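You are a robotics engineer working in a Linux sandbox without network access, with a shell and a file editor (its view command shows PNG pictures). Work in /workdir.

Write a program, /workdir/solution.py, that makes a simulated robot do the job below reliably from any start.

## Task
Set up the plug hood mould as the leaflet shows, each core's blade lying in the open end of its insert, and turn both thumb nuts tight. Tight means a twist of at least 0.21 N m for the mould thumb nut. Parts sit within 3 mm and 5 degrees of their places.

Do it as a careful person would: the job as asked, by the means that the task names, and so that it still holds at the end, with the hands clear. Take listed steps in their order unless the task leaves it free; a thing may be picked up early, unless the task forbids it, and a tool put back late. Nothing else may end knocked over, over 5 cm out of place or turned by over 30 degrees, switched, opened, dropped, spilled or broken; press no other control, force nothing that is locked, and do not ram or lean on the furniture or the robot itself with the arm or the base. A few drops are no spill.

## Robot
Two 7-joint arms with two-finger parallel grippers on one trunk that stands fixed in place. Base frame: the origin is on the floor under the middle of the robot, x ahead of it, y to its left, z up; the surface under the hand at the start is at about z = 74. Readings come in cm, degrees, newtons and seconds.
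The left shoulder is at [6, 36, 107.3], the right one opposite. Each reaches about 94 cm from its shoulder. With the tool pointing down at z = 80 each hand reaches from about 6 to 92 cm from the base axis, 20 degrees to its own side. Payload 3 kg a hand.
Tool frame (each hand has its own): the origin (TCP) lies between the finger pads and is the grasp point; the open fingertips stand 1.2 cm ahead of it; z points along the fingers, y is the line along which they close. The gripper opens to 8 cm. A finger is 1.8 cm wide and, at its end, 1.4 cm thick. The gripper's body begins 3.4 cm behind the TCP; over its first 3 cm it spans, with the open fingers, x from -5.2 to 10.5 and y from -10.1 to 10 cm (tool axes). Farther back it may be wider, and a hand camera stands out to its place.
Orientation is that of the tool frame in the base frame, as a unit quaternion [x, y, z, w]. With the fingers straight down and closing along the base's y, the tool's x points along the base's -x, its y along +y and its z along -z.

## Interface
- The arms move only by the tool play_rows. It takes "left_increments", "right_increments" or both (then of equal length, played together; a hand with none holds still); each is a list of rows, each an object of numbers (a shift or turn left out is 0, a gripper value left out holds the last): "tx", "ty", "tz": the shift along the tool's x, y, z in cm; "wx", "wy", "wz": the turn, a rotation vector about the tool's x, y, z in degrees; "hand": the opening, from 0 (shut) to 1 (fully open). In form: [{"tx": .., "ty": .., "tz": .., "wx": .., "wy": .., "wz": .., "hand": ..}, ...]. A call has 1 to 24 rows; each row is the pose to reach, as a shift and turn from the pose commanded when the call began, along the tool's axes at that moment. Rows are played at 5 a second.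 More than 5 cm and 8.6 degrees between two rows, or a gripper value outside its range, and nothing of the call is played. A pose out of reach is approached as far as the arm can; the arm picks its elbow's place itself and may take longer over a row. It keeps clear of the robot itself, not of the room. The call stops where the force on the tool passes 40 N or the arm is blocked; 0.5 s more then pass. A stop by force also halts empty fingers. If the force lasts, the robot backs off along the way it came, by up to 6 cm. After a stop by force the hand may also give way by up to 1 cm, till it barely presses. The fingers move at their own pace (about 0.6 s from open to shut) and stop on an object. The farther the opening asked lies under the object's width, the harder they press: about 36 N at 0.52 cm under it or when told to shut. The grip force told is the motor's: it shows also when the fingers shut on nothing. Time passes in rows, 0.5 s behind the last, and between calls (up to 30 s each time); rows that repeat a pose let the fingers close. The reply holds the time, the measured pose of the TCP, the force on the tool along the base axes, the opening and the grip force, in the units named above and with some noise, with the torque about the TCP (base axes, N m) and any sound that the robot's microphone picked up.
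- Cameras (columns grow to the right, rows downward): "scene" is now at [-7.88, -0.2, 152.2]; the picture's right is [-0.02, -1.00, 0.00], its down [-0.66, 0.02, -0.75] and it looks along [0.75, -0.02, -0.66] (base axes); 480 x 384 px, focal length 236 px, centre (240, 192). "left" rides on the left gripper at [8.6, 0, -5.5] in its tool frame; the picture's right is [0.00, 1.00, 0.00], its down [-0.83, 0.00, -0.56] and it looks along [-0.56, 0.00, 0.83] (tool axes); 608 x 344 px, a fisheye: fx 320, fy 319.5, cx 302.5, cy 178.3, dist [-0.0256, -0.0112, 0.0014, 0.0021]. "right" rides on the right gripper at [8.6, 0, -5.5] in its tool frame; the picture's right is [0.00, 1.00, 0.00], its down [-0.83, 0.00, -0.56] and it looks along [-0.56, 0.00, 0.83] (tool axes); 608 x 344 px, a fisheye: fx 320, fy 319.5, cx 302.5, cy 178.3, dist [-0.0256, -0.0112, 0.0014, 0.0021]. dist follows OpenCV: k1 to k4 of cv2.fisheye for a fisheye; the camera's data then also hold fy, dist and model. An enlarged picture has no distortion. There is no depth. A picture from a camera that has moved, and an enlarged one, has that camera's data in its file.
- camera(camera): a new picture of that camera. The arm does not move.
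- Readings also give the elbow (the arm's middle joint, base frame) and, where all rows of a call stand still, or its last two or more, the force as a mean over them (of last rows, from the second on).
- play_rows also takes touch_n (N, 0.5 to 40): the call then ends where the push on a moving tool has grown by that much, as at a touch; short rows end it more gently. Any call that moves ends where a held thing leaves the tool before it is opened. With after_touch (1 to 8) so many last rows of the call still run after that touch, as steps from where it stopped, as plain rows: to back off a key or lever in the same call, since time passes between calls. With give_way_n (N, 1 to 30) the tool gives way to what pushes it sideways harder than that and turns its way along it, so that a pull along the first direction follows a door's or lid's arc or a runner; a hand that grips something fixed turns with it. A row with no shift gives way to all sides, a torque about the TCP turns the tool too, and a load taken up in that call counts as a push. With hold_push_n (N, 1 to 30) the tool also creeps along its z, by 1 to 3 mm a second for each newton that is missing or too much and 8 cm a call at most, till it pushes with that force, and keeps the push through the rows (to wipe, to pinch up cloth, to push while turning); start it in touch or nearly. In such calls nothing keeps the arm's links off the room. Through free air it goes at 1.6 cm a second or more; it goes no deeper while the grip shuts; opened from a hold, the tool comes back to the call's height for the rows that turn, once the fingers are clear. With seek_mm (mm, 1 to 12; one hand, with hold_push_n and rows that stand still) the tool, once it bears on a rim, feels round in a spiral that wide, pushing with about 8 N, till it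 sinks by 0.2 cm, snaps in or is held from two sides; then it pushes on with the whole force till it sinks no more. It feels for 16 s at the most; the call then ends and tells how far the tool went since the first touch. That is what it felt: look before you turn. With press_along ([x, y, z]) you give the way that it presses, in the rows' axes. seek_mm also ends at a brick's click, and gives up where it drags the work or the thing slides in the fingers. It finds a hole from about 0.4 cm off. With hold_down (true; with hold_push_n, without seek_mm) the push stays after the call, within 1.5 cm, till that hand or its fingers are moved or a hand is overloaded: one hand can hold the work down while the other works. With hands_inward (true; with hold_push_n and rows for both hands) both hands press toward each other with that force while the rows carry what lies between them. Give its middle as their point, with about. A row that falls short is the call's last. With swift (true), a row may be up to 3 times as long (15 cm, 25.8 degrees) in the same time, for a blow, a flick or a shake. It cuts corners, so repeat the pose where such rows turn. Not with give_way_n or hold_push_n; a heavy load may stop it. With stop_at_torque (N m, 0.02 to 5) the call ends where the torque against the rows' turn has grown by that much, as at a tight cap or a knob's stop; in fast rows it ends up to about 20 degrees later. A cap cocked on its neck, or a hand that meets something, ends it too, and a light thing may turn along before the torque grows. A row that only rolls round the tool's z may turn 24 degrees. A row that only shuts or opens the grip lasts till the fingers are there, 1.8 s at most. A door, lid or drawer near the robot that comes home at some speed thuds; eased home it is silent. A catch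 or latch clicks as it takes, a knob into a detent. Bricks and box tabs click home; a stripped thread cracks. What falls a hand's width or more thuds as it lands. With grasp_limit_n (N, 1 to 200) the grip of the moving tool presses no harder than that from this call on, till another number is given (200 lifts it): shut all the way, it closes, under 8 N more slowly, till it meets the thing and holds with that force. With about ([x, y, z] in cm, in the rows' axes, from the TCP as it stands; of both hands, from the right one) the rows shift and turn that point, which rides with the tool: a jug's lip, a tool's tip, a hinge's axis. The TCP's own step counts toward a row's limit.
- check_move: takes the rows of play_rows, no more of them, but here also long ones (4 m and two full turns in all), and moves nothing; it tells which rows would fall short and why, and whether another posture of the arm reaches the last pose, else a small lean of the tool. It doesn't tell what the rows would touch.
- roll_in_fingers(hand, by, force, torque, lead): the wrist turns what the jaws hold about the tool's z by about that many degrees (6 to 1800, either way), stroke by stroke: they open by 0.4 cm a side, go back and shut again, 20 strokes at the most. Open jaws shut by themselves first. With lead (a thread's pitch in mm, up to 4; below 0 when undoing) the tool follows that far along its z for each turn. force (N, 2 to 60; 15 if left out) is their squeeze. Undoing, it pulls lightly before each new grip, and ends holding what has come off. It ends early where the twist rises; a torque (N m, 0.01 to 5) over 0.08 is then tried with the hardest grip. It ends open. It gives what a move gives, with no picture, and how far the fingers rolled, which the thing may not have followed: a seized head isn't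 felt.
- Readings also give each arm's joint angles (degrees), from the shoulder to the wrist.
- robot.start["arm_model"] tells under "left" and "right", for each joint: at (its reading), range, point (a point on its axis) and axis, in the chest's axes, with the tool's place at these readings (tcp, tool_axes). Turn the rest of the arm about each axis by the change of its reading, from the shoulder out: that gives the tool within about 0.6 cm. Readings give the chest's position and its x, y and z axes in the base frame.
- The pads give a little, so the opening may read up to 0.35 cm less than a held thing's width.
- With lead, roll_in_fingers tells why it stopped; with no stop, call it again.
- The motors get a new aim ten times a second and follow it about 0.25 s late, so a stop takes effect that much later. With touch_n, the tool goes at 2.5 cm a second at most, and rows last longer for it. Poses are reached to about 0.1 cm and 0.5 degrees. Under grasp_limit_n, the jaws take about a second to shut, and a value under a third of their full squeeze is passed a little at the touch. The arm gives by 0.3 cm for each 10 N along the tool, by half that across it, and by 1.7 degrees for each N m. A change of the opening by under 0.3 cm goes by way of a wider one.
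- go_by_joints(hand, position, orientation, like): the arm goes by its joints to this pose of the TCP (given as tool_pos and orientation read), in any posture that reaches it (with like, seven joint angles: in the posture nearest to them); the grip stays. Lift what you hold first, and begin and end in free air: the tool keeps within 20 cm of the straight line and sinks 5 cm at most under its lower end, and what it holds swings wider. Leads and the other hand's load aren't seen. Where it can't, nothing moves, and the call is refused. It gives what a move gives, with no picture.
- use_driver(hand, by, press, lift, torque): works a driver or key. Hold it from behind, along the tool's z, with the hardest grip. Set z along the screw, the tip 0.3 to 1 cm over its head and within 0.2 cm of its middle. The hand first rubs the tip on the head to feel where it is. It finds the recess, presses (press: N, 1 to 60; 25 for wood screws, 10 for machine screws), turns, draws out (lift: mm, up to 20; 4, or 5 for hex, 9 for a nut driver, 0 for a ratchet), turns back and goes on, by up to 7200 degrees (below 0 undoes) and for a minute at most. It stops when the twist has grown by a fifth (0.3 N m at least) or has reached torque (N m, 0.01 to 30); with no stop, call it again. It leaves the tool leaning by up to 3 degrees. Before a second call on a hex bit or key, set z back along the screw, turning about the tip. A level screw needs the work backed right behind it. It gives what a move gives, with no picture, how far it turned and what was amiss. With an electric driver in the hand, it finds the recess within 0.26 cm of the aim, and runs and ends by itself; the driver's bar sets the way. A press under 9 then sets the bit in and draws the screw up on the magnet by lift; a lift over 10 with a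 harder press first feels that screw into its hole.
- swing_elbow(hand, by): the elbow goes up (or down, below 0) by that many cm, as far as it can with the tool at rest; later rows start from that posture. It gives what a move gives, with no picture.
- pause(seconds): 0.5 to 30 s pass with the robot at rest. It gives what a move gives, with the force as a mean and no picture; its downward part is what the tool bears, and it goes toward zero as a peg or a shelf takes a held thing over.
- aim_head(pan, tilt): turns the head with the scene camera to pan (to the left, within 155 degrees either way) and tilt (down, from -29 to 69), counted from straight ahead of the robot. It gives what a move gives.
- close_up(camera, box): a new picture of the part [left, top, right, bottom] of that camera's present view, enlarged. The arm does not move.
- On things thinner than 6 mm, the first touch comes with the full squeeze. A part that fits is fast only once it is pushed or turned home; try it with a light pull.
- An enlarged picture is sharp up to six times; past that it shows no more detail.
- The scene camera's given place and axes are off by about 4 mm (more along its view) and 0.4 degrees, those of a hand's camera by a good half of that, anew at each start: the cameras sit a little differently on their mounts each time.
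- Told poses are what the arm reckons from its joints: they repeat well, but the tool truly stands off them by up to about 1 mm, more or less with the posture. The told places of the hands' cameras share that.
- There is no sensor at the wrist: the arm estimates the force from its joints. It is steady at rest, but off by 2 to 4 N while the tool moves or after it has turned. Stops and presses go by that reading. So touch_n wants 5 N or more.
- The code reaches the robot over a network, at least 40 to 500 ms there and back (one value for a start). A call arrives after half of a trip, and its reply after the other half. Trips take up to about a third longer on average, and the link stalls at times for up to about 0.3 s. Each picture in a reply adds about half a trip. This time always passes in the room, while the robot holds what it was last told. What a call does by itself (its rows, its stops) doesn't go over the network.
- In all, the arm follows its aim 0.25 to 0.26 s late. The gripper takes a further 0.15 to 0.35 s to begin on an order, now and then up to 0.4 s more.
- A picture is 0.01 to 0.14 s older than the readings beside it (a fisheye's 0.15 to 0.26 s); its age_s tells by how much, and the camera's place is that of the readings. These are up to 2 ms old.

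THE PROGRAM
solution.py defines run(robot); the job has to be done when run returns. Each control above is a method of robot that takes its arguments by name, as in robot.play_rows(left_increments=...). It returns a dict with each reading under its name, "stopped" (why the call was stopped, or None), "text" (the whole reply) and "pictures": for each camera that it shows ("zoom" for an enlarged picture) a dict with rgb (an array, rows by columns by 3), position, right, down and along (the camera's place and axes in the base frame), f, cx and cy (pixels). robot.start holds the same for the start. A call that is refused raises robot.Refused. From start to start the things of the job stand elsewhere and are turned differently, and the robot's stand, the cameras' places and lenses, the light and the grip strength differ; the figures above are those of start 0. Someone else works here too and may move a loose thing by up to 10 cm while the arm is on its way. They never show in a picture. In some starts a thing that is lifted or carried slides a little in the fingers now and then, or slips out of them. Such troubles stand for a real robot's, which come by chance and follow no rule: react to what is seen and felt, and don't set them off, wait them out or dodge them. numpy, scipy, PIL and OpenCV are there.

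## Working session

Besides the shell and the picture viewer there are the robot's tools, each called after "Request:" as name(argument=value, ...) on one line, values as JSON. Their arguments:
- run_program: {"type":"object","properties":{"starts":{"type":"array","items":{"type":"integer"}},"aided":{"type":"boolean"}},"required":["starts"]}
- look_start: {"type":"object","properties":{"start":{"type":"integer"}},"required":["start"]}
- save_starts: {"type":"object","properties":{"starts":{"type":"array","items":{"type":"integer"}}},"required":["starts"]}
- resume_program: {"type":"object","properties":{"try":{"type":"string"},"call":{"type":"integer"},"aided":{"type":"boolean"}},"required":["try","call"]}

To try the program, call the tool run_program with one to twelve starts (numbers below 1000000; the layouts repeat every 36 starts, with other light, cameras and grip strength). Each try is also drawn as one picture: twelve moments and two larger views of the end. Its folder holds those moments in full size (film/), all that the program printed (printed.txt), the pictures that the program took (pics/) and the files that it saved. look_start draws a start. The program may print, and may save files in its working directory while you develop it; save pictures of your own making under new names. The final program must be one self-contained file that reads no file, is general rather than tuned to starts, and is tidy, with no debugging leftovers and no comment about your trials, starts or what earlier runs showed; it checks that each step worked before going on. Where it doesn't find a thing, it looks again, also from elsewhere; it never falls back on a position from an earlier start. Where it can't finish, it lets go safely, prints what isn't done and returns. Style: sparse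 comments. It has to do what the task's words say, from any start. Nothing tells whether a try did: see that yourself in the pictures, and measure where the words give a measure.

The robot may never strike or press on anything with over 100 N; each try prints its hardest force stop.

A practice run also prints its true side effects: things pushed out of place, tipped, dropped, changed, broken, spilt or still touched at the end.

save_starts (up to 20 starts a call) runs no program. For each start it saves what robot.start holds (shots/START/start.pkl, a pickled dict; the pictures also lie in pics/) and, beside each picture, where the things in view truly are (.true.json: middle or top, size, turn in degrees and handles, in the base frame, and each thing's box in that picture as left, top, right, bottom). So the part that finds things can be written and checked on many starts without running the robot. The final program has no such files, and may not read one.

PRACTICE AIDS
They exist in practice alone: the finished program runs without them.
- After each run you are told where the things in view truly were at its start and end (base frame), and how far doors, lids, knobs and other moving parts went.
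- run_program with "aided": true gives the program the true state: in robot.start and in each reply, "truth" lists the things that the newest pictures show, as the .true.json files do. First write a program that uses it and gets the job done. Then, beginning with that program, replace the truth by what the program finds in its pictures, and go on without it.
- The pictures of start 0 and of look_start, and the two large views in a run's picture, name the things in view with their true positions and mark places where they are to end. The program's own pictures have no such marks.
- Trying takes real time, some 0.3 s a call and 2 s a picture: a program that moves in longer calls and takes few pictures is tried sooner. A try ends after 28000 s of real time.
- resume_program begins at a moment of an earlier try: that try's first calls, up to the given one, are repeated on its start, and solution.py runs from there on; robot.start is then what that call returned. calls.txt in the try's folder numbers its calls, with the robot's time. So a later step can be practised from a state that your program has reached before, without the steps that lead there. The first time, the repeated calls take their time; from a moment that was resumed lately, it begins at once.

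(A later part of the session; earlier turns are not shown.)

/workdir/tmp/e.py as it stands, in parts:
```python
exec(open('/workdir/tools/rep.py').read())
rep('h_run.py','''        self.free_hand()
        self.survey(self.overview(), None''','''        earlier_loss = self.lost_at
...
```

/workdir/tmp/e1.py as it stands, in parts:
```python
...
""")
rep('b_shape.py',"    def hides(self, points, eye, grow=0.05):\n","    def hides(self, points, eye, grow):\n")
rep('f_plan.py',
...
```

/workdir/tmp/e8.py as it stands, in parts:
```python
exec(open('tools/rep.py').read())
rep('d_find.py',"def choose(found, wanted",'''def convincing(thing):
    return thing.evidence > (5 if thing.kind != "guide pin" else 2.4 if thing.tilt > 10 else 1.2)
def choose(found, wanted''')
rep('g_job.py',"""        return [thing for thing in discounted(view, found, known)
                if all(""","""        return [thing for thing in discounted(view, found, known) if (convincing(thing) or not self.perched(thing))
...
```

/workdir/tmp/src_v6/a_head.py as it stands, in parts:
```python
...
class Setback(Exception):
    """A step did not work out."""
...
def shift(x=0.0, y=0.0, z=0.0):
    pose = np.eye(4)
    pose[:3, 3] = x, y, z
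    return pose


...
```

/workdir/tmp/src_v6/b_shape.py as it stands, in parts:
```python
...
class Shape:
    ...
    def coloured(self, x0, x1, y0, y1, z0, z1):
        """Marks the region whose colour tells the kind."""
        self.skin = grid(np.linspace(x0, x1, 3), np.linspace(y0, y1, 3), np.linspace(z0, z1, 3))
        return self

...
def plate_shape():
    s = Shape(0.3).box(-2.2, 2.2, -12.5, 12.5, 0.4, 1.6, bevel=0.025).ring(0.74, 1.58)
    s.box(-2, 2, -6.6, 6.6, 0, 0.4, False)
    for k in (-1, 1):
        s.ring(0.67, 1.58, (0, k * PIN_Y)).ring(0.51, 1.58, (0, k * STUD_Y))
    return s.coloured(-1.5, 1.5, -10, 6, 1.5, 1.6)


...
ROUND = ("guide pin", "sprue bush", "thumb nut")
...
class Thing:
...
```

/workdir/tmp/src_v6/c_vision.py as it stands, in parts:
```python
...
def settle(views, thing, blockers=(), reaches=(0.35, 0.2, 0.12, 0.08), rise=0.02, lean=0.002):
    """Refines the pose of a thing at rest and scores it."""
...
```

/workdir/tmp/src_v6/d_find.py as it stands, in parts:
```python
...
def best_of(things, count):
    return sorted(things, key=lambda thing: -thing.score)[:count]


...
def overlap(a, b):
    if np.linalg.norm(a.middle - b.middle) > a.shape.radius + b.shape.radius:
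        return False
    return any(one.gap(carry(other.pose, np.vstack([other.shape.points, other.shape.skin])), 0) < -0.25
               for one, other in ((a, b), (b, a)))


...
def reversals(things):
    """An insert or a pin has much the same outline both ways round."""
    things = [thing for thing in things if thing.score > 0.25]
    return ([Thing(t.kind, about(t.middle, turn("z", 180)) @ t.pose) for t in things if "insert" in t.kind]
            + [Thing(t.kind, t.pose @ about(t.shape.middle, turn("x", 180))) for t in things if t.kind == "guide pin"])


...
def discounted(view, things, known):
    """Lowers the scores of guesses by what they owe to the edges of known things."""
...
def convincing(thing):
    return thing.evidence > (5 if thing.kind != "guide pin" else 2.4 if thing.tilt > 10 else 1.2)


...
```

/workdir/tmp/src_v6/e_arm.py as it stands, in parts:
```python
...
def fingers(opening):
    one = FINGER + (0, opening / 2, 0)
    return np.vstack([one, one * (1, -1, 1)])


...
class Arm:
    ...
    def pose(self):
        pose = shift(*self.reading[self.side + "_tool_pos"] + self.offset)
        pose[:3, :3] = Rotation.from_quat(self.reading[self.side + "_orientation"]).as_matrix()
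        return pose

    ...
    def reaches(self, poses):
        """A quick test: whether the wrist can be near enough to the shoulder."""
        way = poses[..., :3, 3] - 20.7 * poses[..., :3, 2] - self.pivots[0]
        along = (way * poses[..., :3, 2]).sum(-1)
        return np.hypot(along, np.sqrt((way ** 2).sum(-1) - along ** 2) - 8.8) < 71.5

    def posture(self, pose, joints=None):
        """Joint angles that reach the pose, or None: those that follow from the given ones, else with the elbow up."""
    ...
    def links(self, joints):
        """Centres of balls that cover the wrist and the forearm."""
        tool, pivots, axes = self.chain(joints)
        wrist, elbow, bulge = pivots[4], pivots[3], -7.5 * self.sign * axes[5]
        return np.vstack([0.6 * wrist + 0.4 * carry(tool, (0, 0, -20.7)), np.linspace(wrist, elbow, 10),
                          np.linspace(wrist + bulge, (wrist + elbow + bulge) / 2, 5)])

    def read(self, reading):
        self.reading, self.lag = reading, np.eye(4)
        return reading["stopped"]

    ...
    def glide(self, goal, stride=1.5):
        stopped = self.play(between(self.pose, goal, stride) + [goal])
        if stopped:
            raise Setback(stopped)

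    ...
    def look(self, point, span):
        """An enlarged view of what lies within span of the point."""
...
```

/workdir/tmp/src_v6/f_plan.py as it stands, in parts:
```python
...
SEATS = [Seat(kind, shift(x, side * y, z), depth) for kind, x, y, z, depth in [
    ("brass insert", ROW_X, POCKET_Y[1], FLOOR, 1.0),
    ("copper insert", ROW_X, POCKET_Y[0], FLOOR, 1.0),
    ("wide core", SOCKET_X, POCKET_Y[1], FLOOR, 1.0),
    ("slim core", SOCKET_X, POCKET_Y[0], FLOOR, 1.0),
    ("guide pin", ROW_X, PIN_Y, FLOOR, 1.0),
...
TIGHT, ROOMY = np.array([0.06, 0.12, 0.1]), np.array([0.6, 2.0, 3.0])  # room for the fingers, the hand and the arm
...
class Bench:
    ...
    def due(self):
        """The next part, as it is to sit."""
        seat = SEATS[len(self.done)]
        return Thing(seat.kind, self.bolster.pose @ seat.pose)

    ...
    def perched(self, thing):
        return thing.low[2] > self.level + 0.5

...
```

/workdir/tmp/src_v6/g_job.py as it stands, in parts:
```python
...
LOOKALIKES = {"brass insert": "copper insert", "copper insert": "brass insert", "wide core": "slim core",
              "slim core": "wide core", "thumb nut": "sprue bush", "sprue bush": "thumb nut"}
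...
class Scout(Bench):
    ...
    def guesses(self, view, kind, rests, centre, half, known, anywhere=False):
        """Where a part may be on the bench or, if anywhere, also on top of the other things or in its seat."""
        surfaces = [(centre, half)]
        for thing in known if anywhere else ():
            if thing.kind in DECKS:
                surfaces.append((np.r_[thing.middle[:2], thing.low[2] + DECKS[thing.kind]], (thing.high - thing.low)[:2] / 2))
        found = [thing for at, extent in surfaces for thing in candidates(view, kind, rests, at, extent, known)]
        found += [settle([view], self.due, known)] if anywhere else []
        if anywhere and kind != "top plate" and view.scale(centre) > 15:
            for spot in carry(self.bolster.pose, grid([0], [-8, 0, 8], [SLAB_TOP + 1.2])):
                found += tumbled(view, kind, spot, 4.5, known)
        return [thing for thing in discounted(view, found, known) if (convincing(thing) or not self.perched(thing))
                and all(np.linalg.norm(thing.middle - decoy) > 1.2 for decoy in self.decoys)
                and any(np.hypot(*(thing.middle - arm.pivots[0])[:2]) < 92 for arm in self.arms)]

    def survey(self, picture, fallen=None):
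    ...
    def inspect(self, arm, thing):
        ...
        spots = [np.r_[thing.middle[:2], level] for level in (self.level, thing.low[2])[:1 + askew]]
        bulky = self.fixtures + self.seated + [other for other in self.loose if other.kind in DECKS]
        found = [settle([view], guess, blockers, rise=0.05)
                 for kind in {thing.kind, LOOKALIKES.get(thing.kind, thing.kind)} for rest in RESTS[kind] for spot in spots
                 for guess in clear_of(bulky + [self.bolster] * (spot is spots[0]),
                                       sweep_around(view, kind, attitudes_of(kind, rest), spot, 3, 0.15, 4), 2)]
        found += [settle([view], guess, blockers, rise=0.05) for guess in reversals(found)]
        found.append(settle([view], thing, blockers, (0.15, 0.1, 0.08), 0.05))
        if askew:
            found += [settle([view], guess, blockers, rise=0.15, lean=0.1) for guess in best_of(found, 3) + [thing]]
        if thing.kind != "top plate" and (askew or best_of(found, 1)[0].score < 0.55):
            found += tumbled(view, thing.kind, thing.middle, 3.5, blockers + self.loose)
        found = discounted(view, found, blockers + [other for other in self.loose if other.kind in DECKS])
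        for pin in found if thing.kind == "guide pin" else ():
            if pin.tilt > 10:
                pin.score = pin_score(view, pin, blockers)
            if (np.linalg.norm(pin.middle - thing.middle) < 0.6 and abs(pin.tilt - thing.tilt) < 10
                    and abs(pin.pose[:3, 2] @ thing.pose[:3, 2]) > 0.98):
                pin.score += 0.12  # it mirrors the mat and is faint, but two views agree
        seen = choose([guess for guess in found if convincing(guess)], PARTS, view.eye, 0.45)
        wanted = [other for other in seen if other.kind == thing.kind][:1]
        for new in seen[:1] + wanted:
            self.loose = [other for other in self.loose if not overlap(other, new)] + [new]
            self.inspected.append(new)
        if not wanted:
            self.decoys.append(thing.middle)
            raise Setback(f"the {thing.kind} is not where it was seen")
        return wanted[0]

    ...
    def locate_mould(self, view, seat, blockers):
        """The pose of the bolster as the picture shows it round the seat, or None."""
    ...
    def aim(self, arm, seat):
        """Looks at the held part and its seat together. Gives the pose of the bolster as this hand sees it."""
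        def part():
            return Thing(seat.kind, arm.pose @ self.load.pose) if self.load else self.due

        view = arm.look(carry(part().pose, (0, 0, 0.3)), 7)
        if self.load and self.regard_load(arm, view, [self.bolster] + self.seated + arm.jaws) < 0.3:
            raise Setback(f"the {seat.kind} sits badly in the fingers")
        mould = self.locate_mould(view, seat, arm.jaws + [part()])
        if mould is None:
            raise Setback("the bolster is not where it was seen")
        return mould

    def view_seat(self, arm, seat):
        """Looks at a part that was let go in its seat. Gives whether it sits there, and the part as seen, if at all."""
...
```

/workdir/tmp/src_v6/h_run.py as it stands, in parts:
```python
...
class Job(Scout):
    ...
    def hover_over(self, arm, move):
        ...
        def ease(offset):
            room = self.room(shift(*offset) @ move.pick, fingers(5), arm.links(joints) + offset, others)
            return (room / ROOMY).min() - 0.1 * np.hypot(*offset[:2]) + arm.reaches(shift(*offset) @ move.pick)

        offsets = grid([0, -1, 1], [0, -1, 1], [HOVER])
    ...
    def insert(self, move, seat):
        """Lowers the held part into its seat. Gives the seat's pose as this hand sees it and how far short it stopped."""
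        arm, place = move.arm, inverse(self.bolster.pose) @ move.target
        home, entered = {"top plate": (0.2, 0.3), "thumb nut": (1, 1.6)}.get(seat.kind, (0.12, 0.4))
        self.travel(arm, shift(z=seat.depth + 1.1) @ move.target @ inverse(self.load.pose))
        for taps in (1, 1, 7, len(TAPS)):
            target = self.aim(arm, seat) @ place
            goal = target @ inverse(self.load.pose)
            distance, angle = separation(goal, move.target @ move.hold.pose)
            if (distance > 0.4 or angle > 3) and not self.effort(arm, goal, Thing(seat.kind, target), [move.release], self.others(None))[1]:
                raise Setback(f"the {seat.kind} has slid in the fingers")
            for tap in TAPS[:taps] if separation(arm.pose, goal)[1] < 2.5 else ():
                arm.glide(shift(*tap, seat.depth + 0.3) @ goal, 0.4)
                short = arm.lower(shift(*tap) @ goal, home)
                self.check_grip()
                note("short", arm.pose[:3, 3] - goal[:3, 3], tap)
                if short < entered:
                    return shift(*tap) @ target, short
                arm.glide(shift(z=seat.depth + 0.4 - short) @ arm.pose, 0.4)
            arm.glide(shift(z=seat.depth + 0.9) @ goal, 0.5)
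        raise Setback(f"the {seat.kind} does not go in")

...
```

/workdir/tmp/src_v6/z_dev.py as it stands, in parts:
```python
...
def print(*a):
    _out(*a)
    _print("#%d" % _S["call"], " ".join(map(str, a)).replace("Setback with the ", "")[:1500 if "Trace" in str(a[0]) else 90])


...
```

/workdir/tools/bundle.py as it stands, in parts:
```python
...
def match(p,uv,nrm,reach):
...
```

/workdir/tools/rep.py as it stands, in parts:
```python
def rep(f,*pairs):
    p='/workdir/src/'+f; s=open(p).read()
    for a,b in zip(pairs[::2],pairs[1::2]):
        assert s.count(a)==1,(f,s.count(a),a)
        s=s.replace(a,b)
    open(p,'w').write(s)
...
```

```bash
cd /workdir && python3 - <<'E'
import re,glob,collections
ok=collections.defaultdict(list);bad=collections.defaultdict(list)
for f in sorted(glob.glob('runs/02[0-3]_start*/trace.txt')):
    for l in open(f):
        m=re.match(r'#\d+ (\w+)',l)
        if not m or m[1] not in('survey','inspect'): continue
        if m[1]=='inspect': l=l.split('->')[-1]
        for a in re.finditer(r'top plate\[[^\]]*\] h\S+ t\S+ s(\S+) e([-\d.]+)( \{[^}]*\})?',l):
            if float(a[1])==0: continue
            (bad if a[3] and 'WRONG' in a[3] else ok)[m[1]].append((float(a[2]),float(a[1]),f[5:17]))
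for k in ok: print(k,'ok',sorted(ok[k])[:6],len(ok[k])); print(k,'bad',sorted(bad[k]))
E
sed -n 95,217p src/e_arm.py
```

```text
inspect ok [(24.0, 0.66, '022_start147'), (34.4, 0.84, '022_start147'), (36.2, 0.88, '022_start147'), (37.2, 0.85, '021_start129'), (37.8, 0.9, '023_start183'), (38.6, 0.85, '022_start147')] 63
inspect bad []
        """Joint angles that reach the pose, or None: those that follow from the given ones, else with the elbow up."""
        way = pose[:3, 3] - 20.7 * pose[:3, 2] - self.pivots[0]
        if not self.reaches(pose):
            return None
        following = joints is not None
        if not following:
            bearing = np.degrees(np.arctan2(way[1], way[0]))
            yaw = heading(twist(np.r_[0, 0, 0, swing(pose[:3, 2], -UP)]) @ pose @ DOWN)
            out = np.hypot(*way[:2]) - 55
            joints = np.radians([-self.sign * bearing, 20 + 1.4 * out, 0, 125 - 2 * out, 0, 35,
                                 wrap(self.sign * (yaw - bearing) + 45) - 45])
        ease = np.ones(7) if following else np.array([1, 1, 0.25, 1, 0.6, 1, 1])
        for _ in range(16):
            tool, pivots, axes = self.chain(joints)
            error = np.r_[(pose[:3, 3] - tool[:3, 3]) / 30, cv2.Rodrigues(pose[:3, :3] @ tool[:3, :3].T)[0].ravel()]
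            if np.linalg.norm(error) < 0.004:
                return joints if following or abs(joints[2]) < 1.3 else None
            rates = np.c_[np.cross(axes, tool[:3, 3] - pivots) / 30, axes].T * ease
            step = ease * (rates.T @ np.linalg.solve(rates @ rates.T + 2e-4 * np.eye(6), error))
            joints = np.clip(joints + step / max(1, 2.5 * np.abs(step).max()), self.low, self.high)
            if following:
                ease[(joints == self.low) | (joints == self.high)] = 0.03
        return None

    def strain(self, joints):
        margin = np.degrees(np.minimum(joints - self.low, self.high - joints))
        return np.maximum(1 - margin / 25, 0).sum() * 0.5 + 0.3 * (joints[2] ** 2 + 0.3 * joints[4] ** 2)

    def links(self, joints):
        """Centres of balls that cover the wrist and the forearm."""
        tool, pivots, axes = self.chain(joints)
        wrist, elbow, bulge = pivots[4], pivots[3], -7.5 * self.sign * axes[5]
        return np.vstack([0.6 * wrist + 0.4 * carry(tool, (0, 0, -20.7)), np.linspace(wrist, elbow, 10),
                          np.linspace(wrist + bulge, (wrist + elbow + bulge) / 2, 5)])

    def read(self, reading):
        self.reading, self.lag = reading, np.eye(4)
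        return reading["stopped"]

    def send(self, steps, opening=None, **options):
        grip = {} if opening is None else {"hand": float(min(opening / 8, 1))}
        rows = [dict(zip(ROW_KEYS, np.r_[step[:3], np.degrees(step[3:])].tolist()), **grip) for step in steps]
        aim = self.pose @ self.lag @ twist(steps[-1])
        stopped = self.read(self.robot.play_rows(**{self.side + "_increments": rows}, **options))
        lag, way = untwist(inverse(self.pose) @ aim), unit(steps[-1][:3] - steps[0][:3])
        if stopped:
            lag[:3] -= way * (lag[:3] @ way)
        if np.linalg.norm(lag[:3]) < 0.3 and np.linalg.norm(lag[3:]) < 0.02:
            self.lag = twist(0.85 * lag)
        return stopped

    def play(self, poses, opening=None, **options):
        """Follows the poses. Returns why it stopped short, or None."""
        for first in range(0, len(poses), 20):
            origin = inverse(self.pose @ self.lag)
            if self.send([untwist(origin @ pose) for pose in poses[first:first + 20]], opening, **options):
                return self.reading["stopped"]
        return None

    def rest(self):
        self.send(np.zeros((3, 6)))

    def raise_elbow(self):
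        if abs(np.sin(self.joints[1]) * np.sin(self.joints[2])) > 0.36:
            self.read(self.robot.swing_elbow(hand=self.side, by=20))

    def unwind(self):
        self.read(self.robot.go_by_joints(hand=self.side, position=self.home[:3, 3].tolist(), orientation=[0, 1, 0, 0],
                                          like=np.degrees(self.posture(self.home)).tolist()))

    def glide(self, goal, stride=1.5):
        stopped = self.play(between(self.pose, goal, stride) + [goal])
        if stopped:
            raise Setback(stopped)

    def feel(self, goal, stride, force=7):
        """Moves toward the goal until it meets something."""
        return self.play(between(self.pose, goal, stride), touch_n=force)

    def lower(self, goal, within):
        """Feels its way straight down onto the goal. Gives how far short it stops."""
        for _ in range(2):
            short = self.pose[2, 3] - goal[2, 3]
            if short > within:
                self.play([shift(z=z) @ goal for z in np.arange(short - 0.04, -0.26, -0.12)], touch_n=7)
        return self.pose[2, 3] - goal[2, 3]

    def set_opening(self, opening):
        for _ in range(3):
            if not self.send(np.zeros((1, 6)), opening):
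                return

    def roll(self, degrees, opening, stride=23.9):
        angles = np.linspace(0, degrees, int(abs(degrees) / stride) + 2)
        if self.send([untwist(turn("z", angle)) for angle in angles], opening):
            raise Setback(self.reading["stopped"])

    def roll_to_middle(self):
        """The roll about the tool's z that brings the last joint to the middle of its range."""
        return self.sign * np.degrees(self.joints[6] - (self.low[6] + self.high[6]) / 2)

    def turn_until(self, torque):
        """Screws on for a turn at the most. Tells whether the twist rose to the torque."""
        stopped = self.read(self.robot.roll_in_fingers(hand=self.side, by=360, force=60, torque=torque, lead=10 * THREAD_PITCH))
        return "twist" in (stopped or "")

    def facing(self, point, distance, yaw, pitch):
        """The pose of the tool in which its camera looks at the point."""
        attitude = turn("z", yaw) @ DOWN @ turn("y", pitch)
        return shift(*point - carry(attitude @ self.mount, UP * distance)) @ attitude

    def look(self, point, span):
        """An enlarged view of what lies within span of the point."""
        local = carry(inverse(self.pose @ self.mount), point)
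        size = np.array(self.lens["rgb"].shape[1::-1])
        centre = unit(local[:2]) * self.lens["f"] * np.radians(angle_between(local, UP)) + (self.lens["cx"], self.lens["cy"])
        wide = np.clip(self.lens["f"] * span / max(local[2], 1), 60, 280)
        centre = np.clip(centre, (wide, 30), size - (wide, 30))
        half = np.minimum(wide, np.minimum(centre, size - centre))
        picture = self.robot.close_up(camera=self.side, box=np.r_[centre - half, centre + half].tolist())["pictures"]["zoom"]
        return View(dict(picture, position=picture["position"] + self.offset), self.mend)
```

```bash
cd /workdir && grep -h -o -E "(survey|search|plan) .*" runs/02[0-3]_start*/trace.txt | grep -o -E "top plate\[[^]]*\] h\S+ t\S+ s\S+ e[-0-9.]+( \{[A-Z]*)?" | awk '{print $(NF-1), $NF, $(NF-2)}' | sed 's/^e//' | sort -n | uniq | awk '$1>0' | head -12; grep -n -E "Setback|top plate" runs/023_start179/trace.txt | cut -c1-200 | sed -n 1,30p
```

```text
6.9 {WRONG s0.51
24.0 { s0.66
34.4 { s0.84
34.4 {WRONG s0.84
36.2 { s0.88
36.2 {WRONG s0.88
36.7 {WRONG s0.74
37.2 { s0.85
37.8 { s0.90
37.8 {WRONG s0.90
38.6 { s0.85
38.9 { s0.86
18:#30 found [top plate[83.03 -4.29 74.83] h5 t0 s0.89 e67.6 {-0.17 0.21 0.03 h0 T0}; slim core[ 69.88 -23.    75.63] h161 t0 s0.75 e13.7 {0.08 0.10 0.03 h1 T0}; wide core[59.89 -8.6  75.63] h120 t0 s
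145:Setback with the wide core: a pose is out of reach
148:#123 found [top plate[83.03 -4.29 74.83] h5 t0 s0.89 e67.9 {-0.17 0.21 0.03 h0 T0}; slim core[ 69.88 -23.    75.63] h161 t0 s0.75 e13.6 {0.08 0.10 0.03 h1 T0}; slim core[ 59.95 -26.5   75.63] h-16
153:Setback with the wide core: a pose is out of reach
156:#131 found [top plate[83.03 -4.29 74.83] h5 t0 s0.89 e67.4 {-0.17 0.21 0.03 h0 T0}; slim core[ 69.88 -23.    75.63] h161 t0 s0.75 e13.6 {0.08 0.10 0.03 h1 T0}; slim core[ 59.95 -26.5   75.63] h-16
161:Setback with the wide core: a pose is out of reach
164:#139 found [top plate[83.03 -4.29 74.83] h5 t0 s0.89 e67.7 {-0.17 0.21 0.03 h0 T0}; slim core[ 69.89 -23.    75.63] h161 t0 s0.75 e13.6 {0.09 0.10 0.03 h1 T0}; slim core[ 59.95 -26.5   75.63] h-16
169:Setback with the wide core: a pose is out of reach
172:#147 found [top plate[83.03 -4.29 74.83] h5 t0 s0.89 e67.5 {-0.17 0.21 0.03 h0 T0}; slim core[ 69.88 -23.    75.63] h161 t0 s0.75 e13.7 {0.08 0.10 0.03 h1 T0}; slim core[ 59.95 -26.5   75.63] h-16
177:Setback with the wide core: a pose is out of reach
180:#155 found [top plate[83.03 -4.29 74.83] h5 t0 s0.89 e67.5 {-0.17 0.21 0.03 h0 T0}; slim core[ 69.88 -23.    75.63] h161 t0 s0.75 e13.6 {0.08 0.10 0.03 h1 T0}; slim core[ 59.95 -26.51  75.63] h-16
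326:#254 ===== top plate@0.0 
327:#254 plan top plate[83.03 -4.29 74.83] h5 t0 s0.89 e67.5 {-0.17 0.21 0.03 h0 T0} top plate@0.0 -> Move(left c11.21 w4.4 hc1.2 open6.6/5.6 pick y95 l22 end y95 l22 DRAG sl0 at[ 0.  10.8  1.5]) (17.
332:#259 look [top plate[83.2  -4.37 74.9 ] h5 t0 s0.93 e60.3 {0.00 0.13 0.10 h0 T0}; top plate[83.2  -4.37 74.89] h5 t0 s0.93 e60.0 {0.00 0.13 0.09 h0 T0}; top plate[83.2  -4.37 75.28] h-175 t180 s0.
333:#259 inspect left top plate[83.03 -4.29 74.83] h5 t0 s0.89 e67.5 {-0.17 0.21 0.03 h0 T0} -> top plate[83.2  -4.37 74.9 ] h5 t0 s0.93 e60.3 {0.00 0.13 0.10 h0 T0} (0.5s) 
334:#259 plan top plate[83.2  -4.37 74.9 ] h5 t0 s0.93 e60.3 {0.00 0.13 0.10 h0 T0} top plate@0.0 -> Move(left c15.96 w4.4 hc1.2 open6.6/5.6 pick y95 l22 end y95 l22 DRAG sl0 at[ 0.  10.8  1.5]) (22.1
344:#267 ===== top plate@0.0 
345:#267 plan top plate[83.2  -4.37 74.9 ] h5 t0 s0.93 e60.3 {WRONG 0.80 2.53 0.10 h0 T0} top plate@0.0 -> None (0.6s) 
346:#267 plan top plate[82.36 -6.89 74.9 ] h5 t0 s0.00 e0.0 {-0.04 0.01 0.10 h0 T0} top plate@0.0 -> None (0.7s) 
347:Setback with the top plate: no top plate is within reach
352:#277 found [top plate[82.49 -9.09 74.83] h6 t0 s0.63 e41.4 {WRONG 0.09 -2.19 0.03 h1 T0}; sprue bush[ 84.11 -33.22  75.26] h0 t0 s0.72 e10.5 {0.11 0.18 0.06 h0 T0}; thumb nut[58.6   4.42 74.82] h0
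356:#280 look [top plate[75.42 -7.67 74.83] h-180 t180 s0.51 e6.9 {WRONG -6.98 -0.77 0.03 h0 T0}; top plate[75.41 -7.07 74.83] h-180 t180 s0.51 e6.4 {WRONG -6.99 -0.17 0.03 h0 T0}; top plate[75.41 -4.
357:#280 search top plate [67.96 -5.92 77.61] -> True (3.9s) 
358:#280 recover top plate@0.0 -> None (26.5s) 
359:#280 ===== top plate@0.0 
360:#280 plan top plate[75.42 -7.67 74.83] h-180 t180 s0.51 e6.9 {WRONG -6.98 -0.77 0.03 h0 T0} top plate@0.0 -> None (12.5s) 
361:Setback with the top plate: no top plate is within reach
365:#289 found [top plate[82.84 -8.03 74.83] h-174 t180 s0.74 e36.7 {WRONG 0.44 -1.13 0.03 h0 T0}; sprue bush[ 84.11 -33.21  75.26] h0 t0 s0.73 e10.7 {0.11 0.19 0.06 h0 T0}; thumb nut[58.6   4.43 74.8
367:#289 recover top plate@0.0 -> None (23.0s) 
368:#289 ===== top plate@0.0 
```

```bash
cd /workdir && python3 - <<'E'
import re,glob,collections
out=[]
for f in sorted(glob.glob('runs/02[0-3]_start*/trace.txt')):
    kind=None; aims=[];shorts=[]
    for l in open(f):
        m=re.match(r'#\d+ ===== (.*?)@',l)
        if m: kind=m[1]
        if kind=='top plate':
            if re.match(r'#\d+ aim',l): aims.append(re.findall(r'\[([\d.]+) +1\. *\]',l)[0])
            if re.match(r'#\d+ short',l): shorts.append(float(re.findall(r'\[([^\]]*)\]',l)[0].split()[2]))
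    out.append(f'{f[5:-10].replace("_start",":")} {",".join(aims[:-1])} n={len(shorts)}')
print('; '.join(out))
E
```

```text
Traceback (most recent call last):
  File "<stdin>", line 9, in <module>
IndexError: list index out of range
```

```bash
cd /workdir && grep -h -E "^#[0-9]+ aim" runs/020_start110/trace.txt | sed -n '1,2p' | cut -c1-200;  grep -h -E "^#[0-9]+ aim" runs/023_start169/trace.txt | sed -n '1,2p' | cut -c1-200; python3 - <<'E'
import re,glob,collections
out=[]
for f in sorted(glob.glob('runs/02[2-3]_start*/trace.txt')):
    kind=None; aims=[];shorts=[]
    for l in open(f):
        m=re.match(r'#\d+ ===== (.*?)@',l)
        if m: kind=m[1]
        if kind=='top plate':
            if re.match(r'#\d+ aim',l): aims+=re.findall(r'\[([\d.]+) +1\. *\]',l)[:1]
            if re.match(r'#\d+ short',l): shorts.append(float(re.findall(r'\[([^\]]*)\]',l)[0].split()[2]))
    out.append(f'{f[5:-10].replace("_start",":")} {",".join(aims[:-1])} n={len(shorts)}')
print('; '.join(out))
E
```

```text
#40 aim [-0.09  0.02  0.01  0.07  0.05 -0.05] [ 0.83 40.14] v040_004_aim.jpg
#55 aim [ 0.12 -0.01  0.15 -0.   -0.1  -0.05] [ 0.8  47.33] v055_008_aim.jpg
#43 aim [-0.    0.02 -0.   -0.14  0.   -0.26] [0.75 1.  ] v043_004_aim.jpg
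#45 aim [ 0.01  0.04  0.04 -0.15 -0.   -0.24] [0.79 1.  ] v045_006_aim.jpg
022:114 0.87 n=1; 022:128 0.83 n=1; 022:129 0.79 n=1; 022:134 0.82 n=1; 022:136 0.82 n=1; 022:140 0.78,0.8 n=2; 022:144 0.78 n=1; 022:145 0.83 n=1; 022:147 0.65 n=1; 022:157 0.83 n=1; 022:169  n=0; 022:179  n=0; 023:169 0.,0.,0.82 n=1; 023:179 0.8 n=1; 023:180 0.77 n=1; 023:181 0.82 n=1; 023:182 0.83 n=1; 023:183 0.76 n=1; 023:184 0.82 n=1; 023:185 0.82 n=1; 023:186 0.83 n=1; 023:187 0.77 n=1; 023:188 0.7 n=1; 023:189 0.76,0.75 n=2
```

```bash
cd /workdir && python3 - <<'E'
exec(open('tools/rep.py').read())
rep('h_run.py',
"""            room = self.room(shift(*offset) @ move.pick, fingers(5), arm.links(joints) + offset, others)
            return (room / ROOMY).min() - 0.1 * np.hypot(*offset[:2]) + arm.reaches(shift(*offset) @ move.pick)
""",
"""            pose = shift(*offset) @ move.pick
            room = self.room(pose, fingers(5), arm.links(joints) + offset, others)
            return (room / ROOMY).min() - 0.1 * np.hypot(*offset[:2]) + (arm.posture(pose) is not None)
""",
"""                    return shift(*tap) @ target, short
""",
"""                    return shift(*tap) @ target, short
                if short > seat.depth + 0.6 and taps > 1:
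                    raise Setback(f"something lies in the place of the {seat.kind}")
""")
rep('b_shape.py',"return s.coloured(-1.5, 1.5, -10, 6, 1.5, 1.6)","return s.coloured(-1.5, 1.5, -10, 6, 1.2, 1.6)")
rep('d_find.py',
"""    return thing.evidence > (5 if thing.kind != "guide pin" else 2.4 if thing.tilt > 10 else 1.2)""",
"""    return thing.evidence > {"top plate": 15, "guide pin": 2.4 if thing.tilt > 10 else 1.2}.get(thing.kind, 5)""")
rep('g_job.py',
"""        found += [settle([view], self.due, known)] if anywhere else []
""",
"""        found += self.lodged(view, kind, known) if anywhere else []
""",
"""        return [thing for thing in discounted(view, found, known) if (convincing(thing) or not self.perched(thing))
                and all(np.linalg.norm(thing.middle - decoy) > 1.2 for decoy in self.decoys)
                and any(np.hypot(*(thing.middle - arm.pivots[0])[:2]) < 92 for arm in self.arms)]
""",
"""        found = [thing for thing in discounted(view, found, known)
                 if (convincing(thing) or not self.perched(thing) and kind != "top plate")
                 and any(np.hypot(*(thing.middle - arm.pivots[0])[:2]) < 92 for arm in self.arms)]
        for thing in found:
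            strikes = sum(np.linalg.norm(thing.middle - decoy) < 1.2 for decoy in self.decoys)
            thing.score, thing.evidence = thing.score * 0.78 ** strikes, thing.evidence * 0.6 ** strikes
        return found

    def lodged(self, view, kind, known):
        \"\"\"Fitted guesses for a part that has dropped into one of the empty seats.\"\"\"
        things = [settle([view], Thing(kind, self.bolster.pose @ seat.pose), known) for seat in SEATS[len(self.done):]
                  if seat.kind == kind or seat.kind == LOOKALIKES.get(kind) and kind not in ROUND]
        return things + [settle([view], thing, known) for thing in reversals(things)]
""",
"""        if askew:
            found += [settle([view], guess, blockers, rise=0.15, lean=0.1) for guess in best_of(found, 3) + [thing]]
""",
"""        if askew:
            found += [settle([view], guess, blockers, rise=0.15, lean=0.1) for guess in best_of(found, 3) + [thing]]
            found += self.lodged(view, thing.kind, blockers)
""",
"""            self.loose = [other for other in self.loose if not overlap(other, new)] + [new]""",
"""            self.loose = [other for other in self.loose if other is not new and not overlap(other, new)] + [new]""",
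"also on top of the other things or in its seat.","also on top of the other things or in a seat.")
E
cat tmp/insp.py tmp/insp_sum.py tmp/fp.py tmp/fp_sum.py
```

```text
# replays every inspect offline
exec(open('tools/lib.py').read())
import re
out=[]
for run in [r[5:] for p in sys.argv[2].split(',') for r in sorted(glob.glob('runs/%s*'%p))][int(sys.argv[1])::2]:
    for l in open(f'runs/{run}/trace.txt'):
        m=re.match(r'#(\d+) (?:!! )?inspect (\w+) ([a-z ]+)\[(.*?)\] h(\S+) t(\S+) ',l)
        if not m: continue
        c=int(m[1]); kind=m[3]
        old='none' if '!!' in l else 'wrong' if 'WRONG' in l.split('->')[1] else 'ok'
        if old=='ok' and 'WRONG' not in l and kind!='guide pin' and float(m[6])<10 and c%4: continue
        j=restore(run,c-1); arm=j.arms[m[2]=='right']; p=picture(run,c); _S['truth']=j.log[c-1][2].get('truth')
        arm.look=lambda *a: View(dict(p,position=p['position']+arm.offset),arm.mend)
        mid=np.array(m[4].split(),float); thing=min(j.loose,key=lambda t:np.linalg.norm(t.middle-mid)+9*(t.kind!=kind))
        if np.linalg.norm(thing.middle-mid)>.3:
            if np.linalg.norm(thing.middle-mid)<5: j.loose.remove(thing)
            thing=Thing(kind,shift(*mid)@turn('z',float(m[5]))@turn('y',float(m[6]))@shift(*-SHAPES[kind].middle)); j.loose.append(thing)
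        t0=time.time()
        try: r=j.inspect(arm,thing); txt=_fmt(r); new='wrong' if 'WRONG' in txt else 'ok'
        except Setback: new,txt,r='none','',None
        near=min([np.linalg.norm(mid-t['centre']) for t in _S['truth'] or [] if NAMES.get(t['name'])==kind],default=99)
        out.append((run,c,kind,old,new,r.score if r else 0,near,time.time()-t0,txt))
pickle.dump(out,open('tmp/insp%s.pkl'%sys.argv[1],'wb'))
import pickle,numpy as np,collections
O=sum((pickle.load(open('/workdir/tmp/insp%d.pkl'%i,'rb')) for i in(0,1)),[])
print(collections.Counter(o[3:5] for o in O),'max t',max(o[7] for o in O))
print({k:np.percentile([o[5] for o in O if o[2]==k and o[4]=='ok'],[0,10]).round(2).tolist() for k in {o[2] for o in O}})
for o in O:
    if o[4]=='wrong' or o[4]=='none' and o[6]<3 or o[4]=='ok' and o[3]!='ok': print(o[0][4:],o[1],o[3],'->',o[4],'near %.1f'%o[6],o[8] or o[2])
exec(open('tools/lib.py').read())
import re
out=[]
runs=[r[5:] for p in ('019','020','021') for r in sorted(glob.glob('runs/%s_*'%p))]
for n,run in list(enumerate(runs))[int(sys.argv[1])::2]:
    L=open(f'runs/{run}/trace.txt').read().split('\n')
    for i,l in enumerate(L):
        m=re.match(r'#(\d+) (seat|look) \[?([a-z ]+)\[',l)
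        if not m or m[2]=='look' and 'inspect' in L[i+1][:20] or m[2]=='seat' and n%6>1: continue
        c=int(m[1]); j=restore(run,c if m[2]=='seat' else c-1); side=j.log[c-1][1]['camera']
        if side=='scene': continue
        arm=j.arms[side=='right']; p=picture(run,c); _S['truth']=j.log[c-1][2].get('truth')
        if m[2]=='seat' and not os.path.exists(f'runs/{run}/state_{c:03d}.pkl'): continue
        view=View(dict(p,position=p['position']+arm.offset),arm.mend); kind=j.due.kind
        ray=view.pose[:3,:3]@np.r_[(view.size/2-view.centre)/view.focal,1]; spot=view.eye+ray*(j.level-view.eye[2])/ray[2]
        T=[t for t in _S['truth'] if t['name'] in NAMES]
        j.loose=[t for t in j.loose if any(np.linalg.norm(t.middle-u['centre'])<1 for u in T) and (m[2]=='seat' or t.kind!=kind)]
        known=j.standing+j.loose+arm.jaws; t0=time.time()
        G=choose(j.guesses(view,kind,RESTS[kind],spot,(12,12),known,True),PARTS,view.eye,.3)
        out.append((run,c,m[2],kind,[(g.score,g.evidence,_fmt(g),j.bolster.gap(g.middle[None],9)) for g in G],time.time()-t0))
pickle.dump(out,open('tmp/fp%s.pkl'%sys.argv[1],'wb'))
import pickle,numpy as np,collections
O=sum((pickle.load(open('/workdir/tmp/fp%d.pkl'%i,'rb')) for i in(0,1)),[])
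print(collections.Counter(o[2] for o in O),'t',np.percentile([o[5] for o in O],[50,100]).round(1))
for o in sorted(O,key=lambda o:o[2:4]):
    for g in o[4]:
        true='{' in g[2] and 'WRONG' not in g[2]
        if g[0]>.44 or true: print(o[0][9:],o[1],o[2],'TRUE' if true else 'false',g[2].split('{')[0],'gap %.1f'%g[3])
```

```bash
cd /workdir && python3 - <<'E'
exec(open('tools/rep.py').read())
rep('g_job.py',
"""                pin.score += 0.12  # it mirrors the mat and is faint, but two views agree
""",
"""                pin.score += 0.12  # it mirrors the mat and is faint, but two views agree
                pin.evidence += 0.6 * (pin.tilt < 10)
""",
"""        mould = self.locate_mould(view, seat, arm.jaws + [part()])
        if mould is None:
            raise""",
"""        mould = self.locate_mould(view, seat, arm.jaws + [part()])
        if mould is None and seat.kind == "top plate":
            arm.glide(shift(*-5 * self.bolster.pose[:3, 0]) @ arm.pose, 1)  # the plate itself may block the view
            mould = self.locate_mould(arm.look(self.due.middle, 8), seat, arm.jaws + [part()])
        if mould is None:
            raise""")
E
export OMP_NUM_THREADS=1; time (python3 tmp/insp.py 0 019,020,021,022,023 & python3 tmp/insp.py 1 019,020,021,022,023; wait); python3 tmp/insp_sum.py | cut -c1-170 | grep -v "none -> ok" 
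```

```text
Counter({('ok', 'ok'): 400, ('none', 'none'): 31, ('none', 'ok'): 30, ('wrong', 'none'): 8, ('wrong', 'wrong'): 6, ('wrong', 'ok'): 4}) max t 2.259941816329956
{'sprue bush': [0.63, 0.67], 'slim core': [0.65, 0.72], 'thumb nut': [0.57, 0.65], 'top plate': [0.66, 0.86], 'wide core': [0.63, 0.7], 'brass insert': [0.65, 0.67], 'gui
start123 217 none -> none near 1.4 guide pin
start140 68 wrong -> wrong near 4.2 brass insert[64.35  4.45 77.02] h175 t62 s0.51 e5.2 {WRONG 0.05 0.15 0.22 h0 T29}
start140 71 wrong -> wrong near 3.6 brass insert[64.13  4.03 77.33] h-180 t75 s0.68 e10.6 {WRONG -0.17 -0.27 0.53 h0 T29}
start140 137 wrong -> wrong near 4.2 brass insert[64.31  3.95 77.07] h-179 t64 s0.55 e8.4 {WRONG 0.01 -0.35 0.27 h0 T29}
start140 140 wrong -> none near 1.6 brass insert
start140 143 wrong -> ok near 0.4 brass insert[64.3   4.35 76.77] h0 t28 s0.65 e11.3 {0.00 0.05 -0.03 h0 T29}
start140 341 none -> none near 1.4 guide pin
start188 96 wrong -> ok near 1.0 copper insert[69.36 -7.82 76.38] h-1 t0 s0.61 e8.3 {0.06 -0.02 -0.02 h-1 T0}
start188 266 wrong -> ok near 1.0 copper insert[69.22 -7.83 76.38] h-2 t0 s0.64 e9.3 {0.12 -0.03 -0.02 h-1 T0}
start61 205 none -> none near 1.4 guide pin
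start124 172 wrong -> ok near 0.1 guide pin[57.52 10.82 76.08] h-180 t0 s0.63 e3.1 {0.02 -0.08 -0.02 h0 T0}
start136 242 none -> none near 1.5 guide pin
start157 141 wrong -> wrong near 0.1 copper insert[ 64.38 -13.67  77.14] h20 t68 s0.73 e11.1 {WRONG 0.08 -0.27 -0.26 h0 T127}
start157 241 wrong -> wrong near 1.7 wide core[ 83.49 -31.15  74.99] h-4 t26 s0.54 e5.9 {WRONG -2.11 -0.15 -0.61 h0 T0}
start157 244 none -> none near 2.2 wide core
start185 169 wrong -> wrong near 0.1 wide core[ 56.37 -17.96  75.59] h52 t0 s0.70 e11.8 {WRONG 0.37 0.64 0.59 h-0 T26}
real	2m17.024s
user	4m3.807s
sys	0m2.208s
```

```bash
cd /workdir && export OMP_NUM_THREADS=1; time (python3 tmp/fp.py 0 & python3 tmp/fp.py 1; wait); python3 tmp/fp_sum.py | cut -c1-130 | tail -25; tools/build.sh dev
```

```text
Counter({'seat': 148, 'look': 32}) t [1.9 5.8]
132 68 look false brass insert[66.8  19.56 74.98] h1 t180 s0.49 e3.2  gap 8.0
123 231 look false guide pin[ 86.52 -17.22  74.54] h90 t90 s0.47 e2.4  gap 9.0
123 231 look false guide pin[86.64 -2.51 74.54] h87 t90 s0.45 e1.6  gap 9.0
134 228 look TRUE guide pin[53.39 14.68 76.07] h-0 t0 s0.65 e2.9  gap 6.0
134 230 look TRUE guide pin[53.36 14.52 76.07] h-180 t0 s0.65 e4.0  gap 6.0
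134 232 look TRUE guide pin[53.19 14.63 76.07] h0 t0 s0.72 e4.5  gap 6.2
140 355 look false guide pin[ 77.08 -18.35  74.57] h1 t90 s0.52 e1.5  gap 9.0
140 376 look false guide pin[ 81.5  -40.01  79.02] h-180 t0 s0.77 e1.4  gap 9.0
61 267 look TRUE guide pin[66.8  19.48 74.57] h-158 t90 s0.71 e6.1  gap 8.0
61 277 look TRUE guide pin[66.33 19.32 74.57] h25 t90 s0.45 e1.5  gap 7.8
129 186 look TRUE guide pin[70.26 -1.89 76.1 ] h180 t0 s0.43 e1.3  gap 2.7
129 311 look TRUE guide pin[70.24 -1.9  76.1 ] h180 t0 s0.49 e1.4  gap 2.7
129 318 look TRUE guide pin[70.26 -1.78 76.09] h-180 t0 s0.63 e3.6  gap 2.7
110 193 seat false guide pin[ 64.41 -26.84  76.11] h-180 t0 s0.67 e1.6  gap 3.3
134 204 seat false guide pin[ 64.32 -19.74  76.07] h-180 t0 s0.66 e1.9  gap 6.3
114 161 seat false wide core[ 52.83 -23.2   74.87] h11 t90 s0.62 e8.4  gap 5.7
112 106 seat false wide core[ 50.56 -11.78  74.79] h90 t90 s0.63 e2.3  gap 7.8
2006 lines
real	3m49.380s
user	7m15.901s
sys	0m0.707s
```

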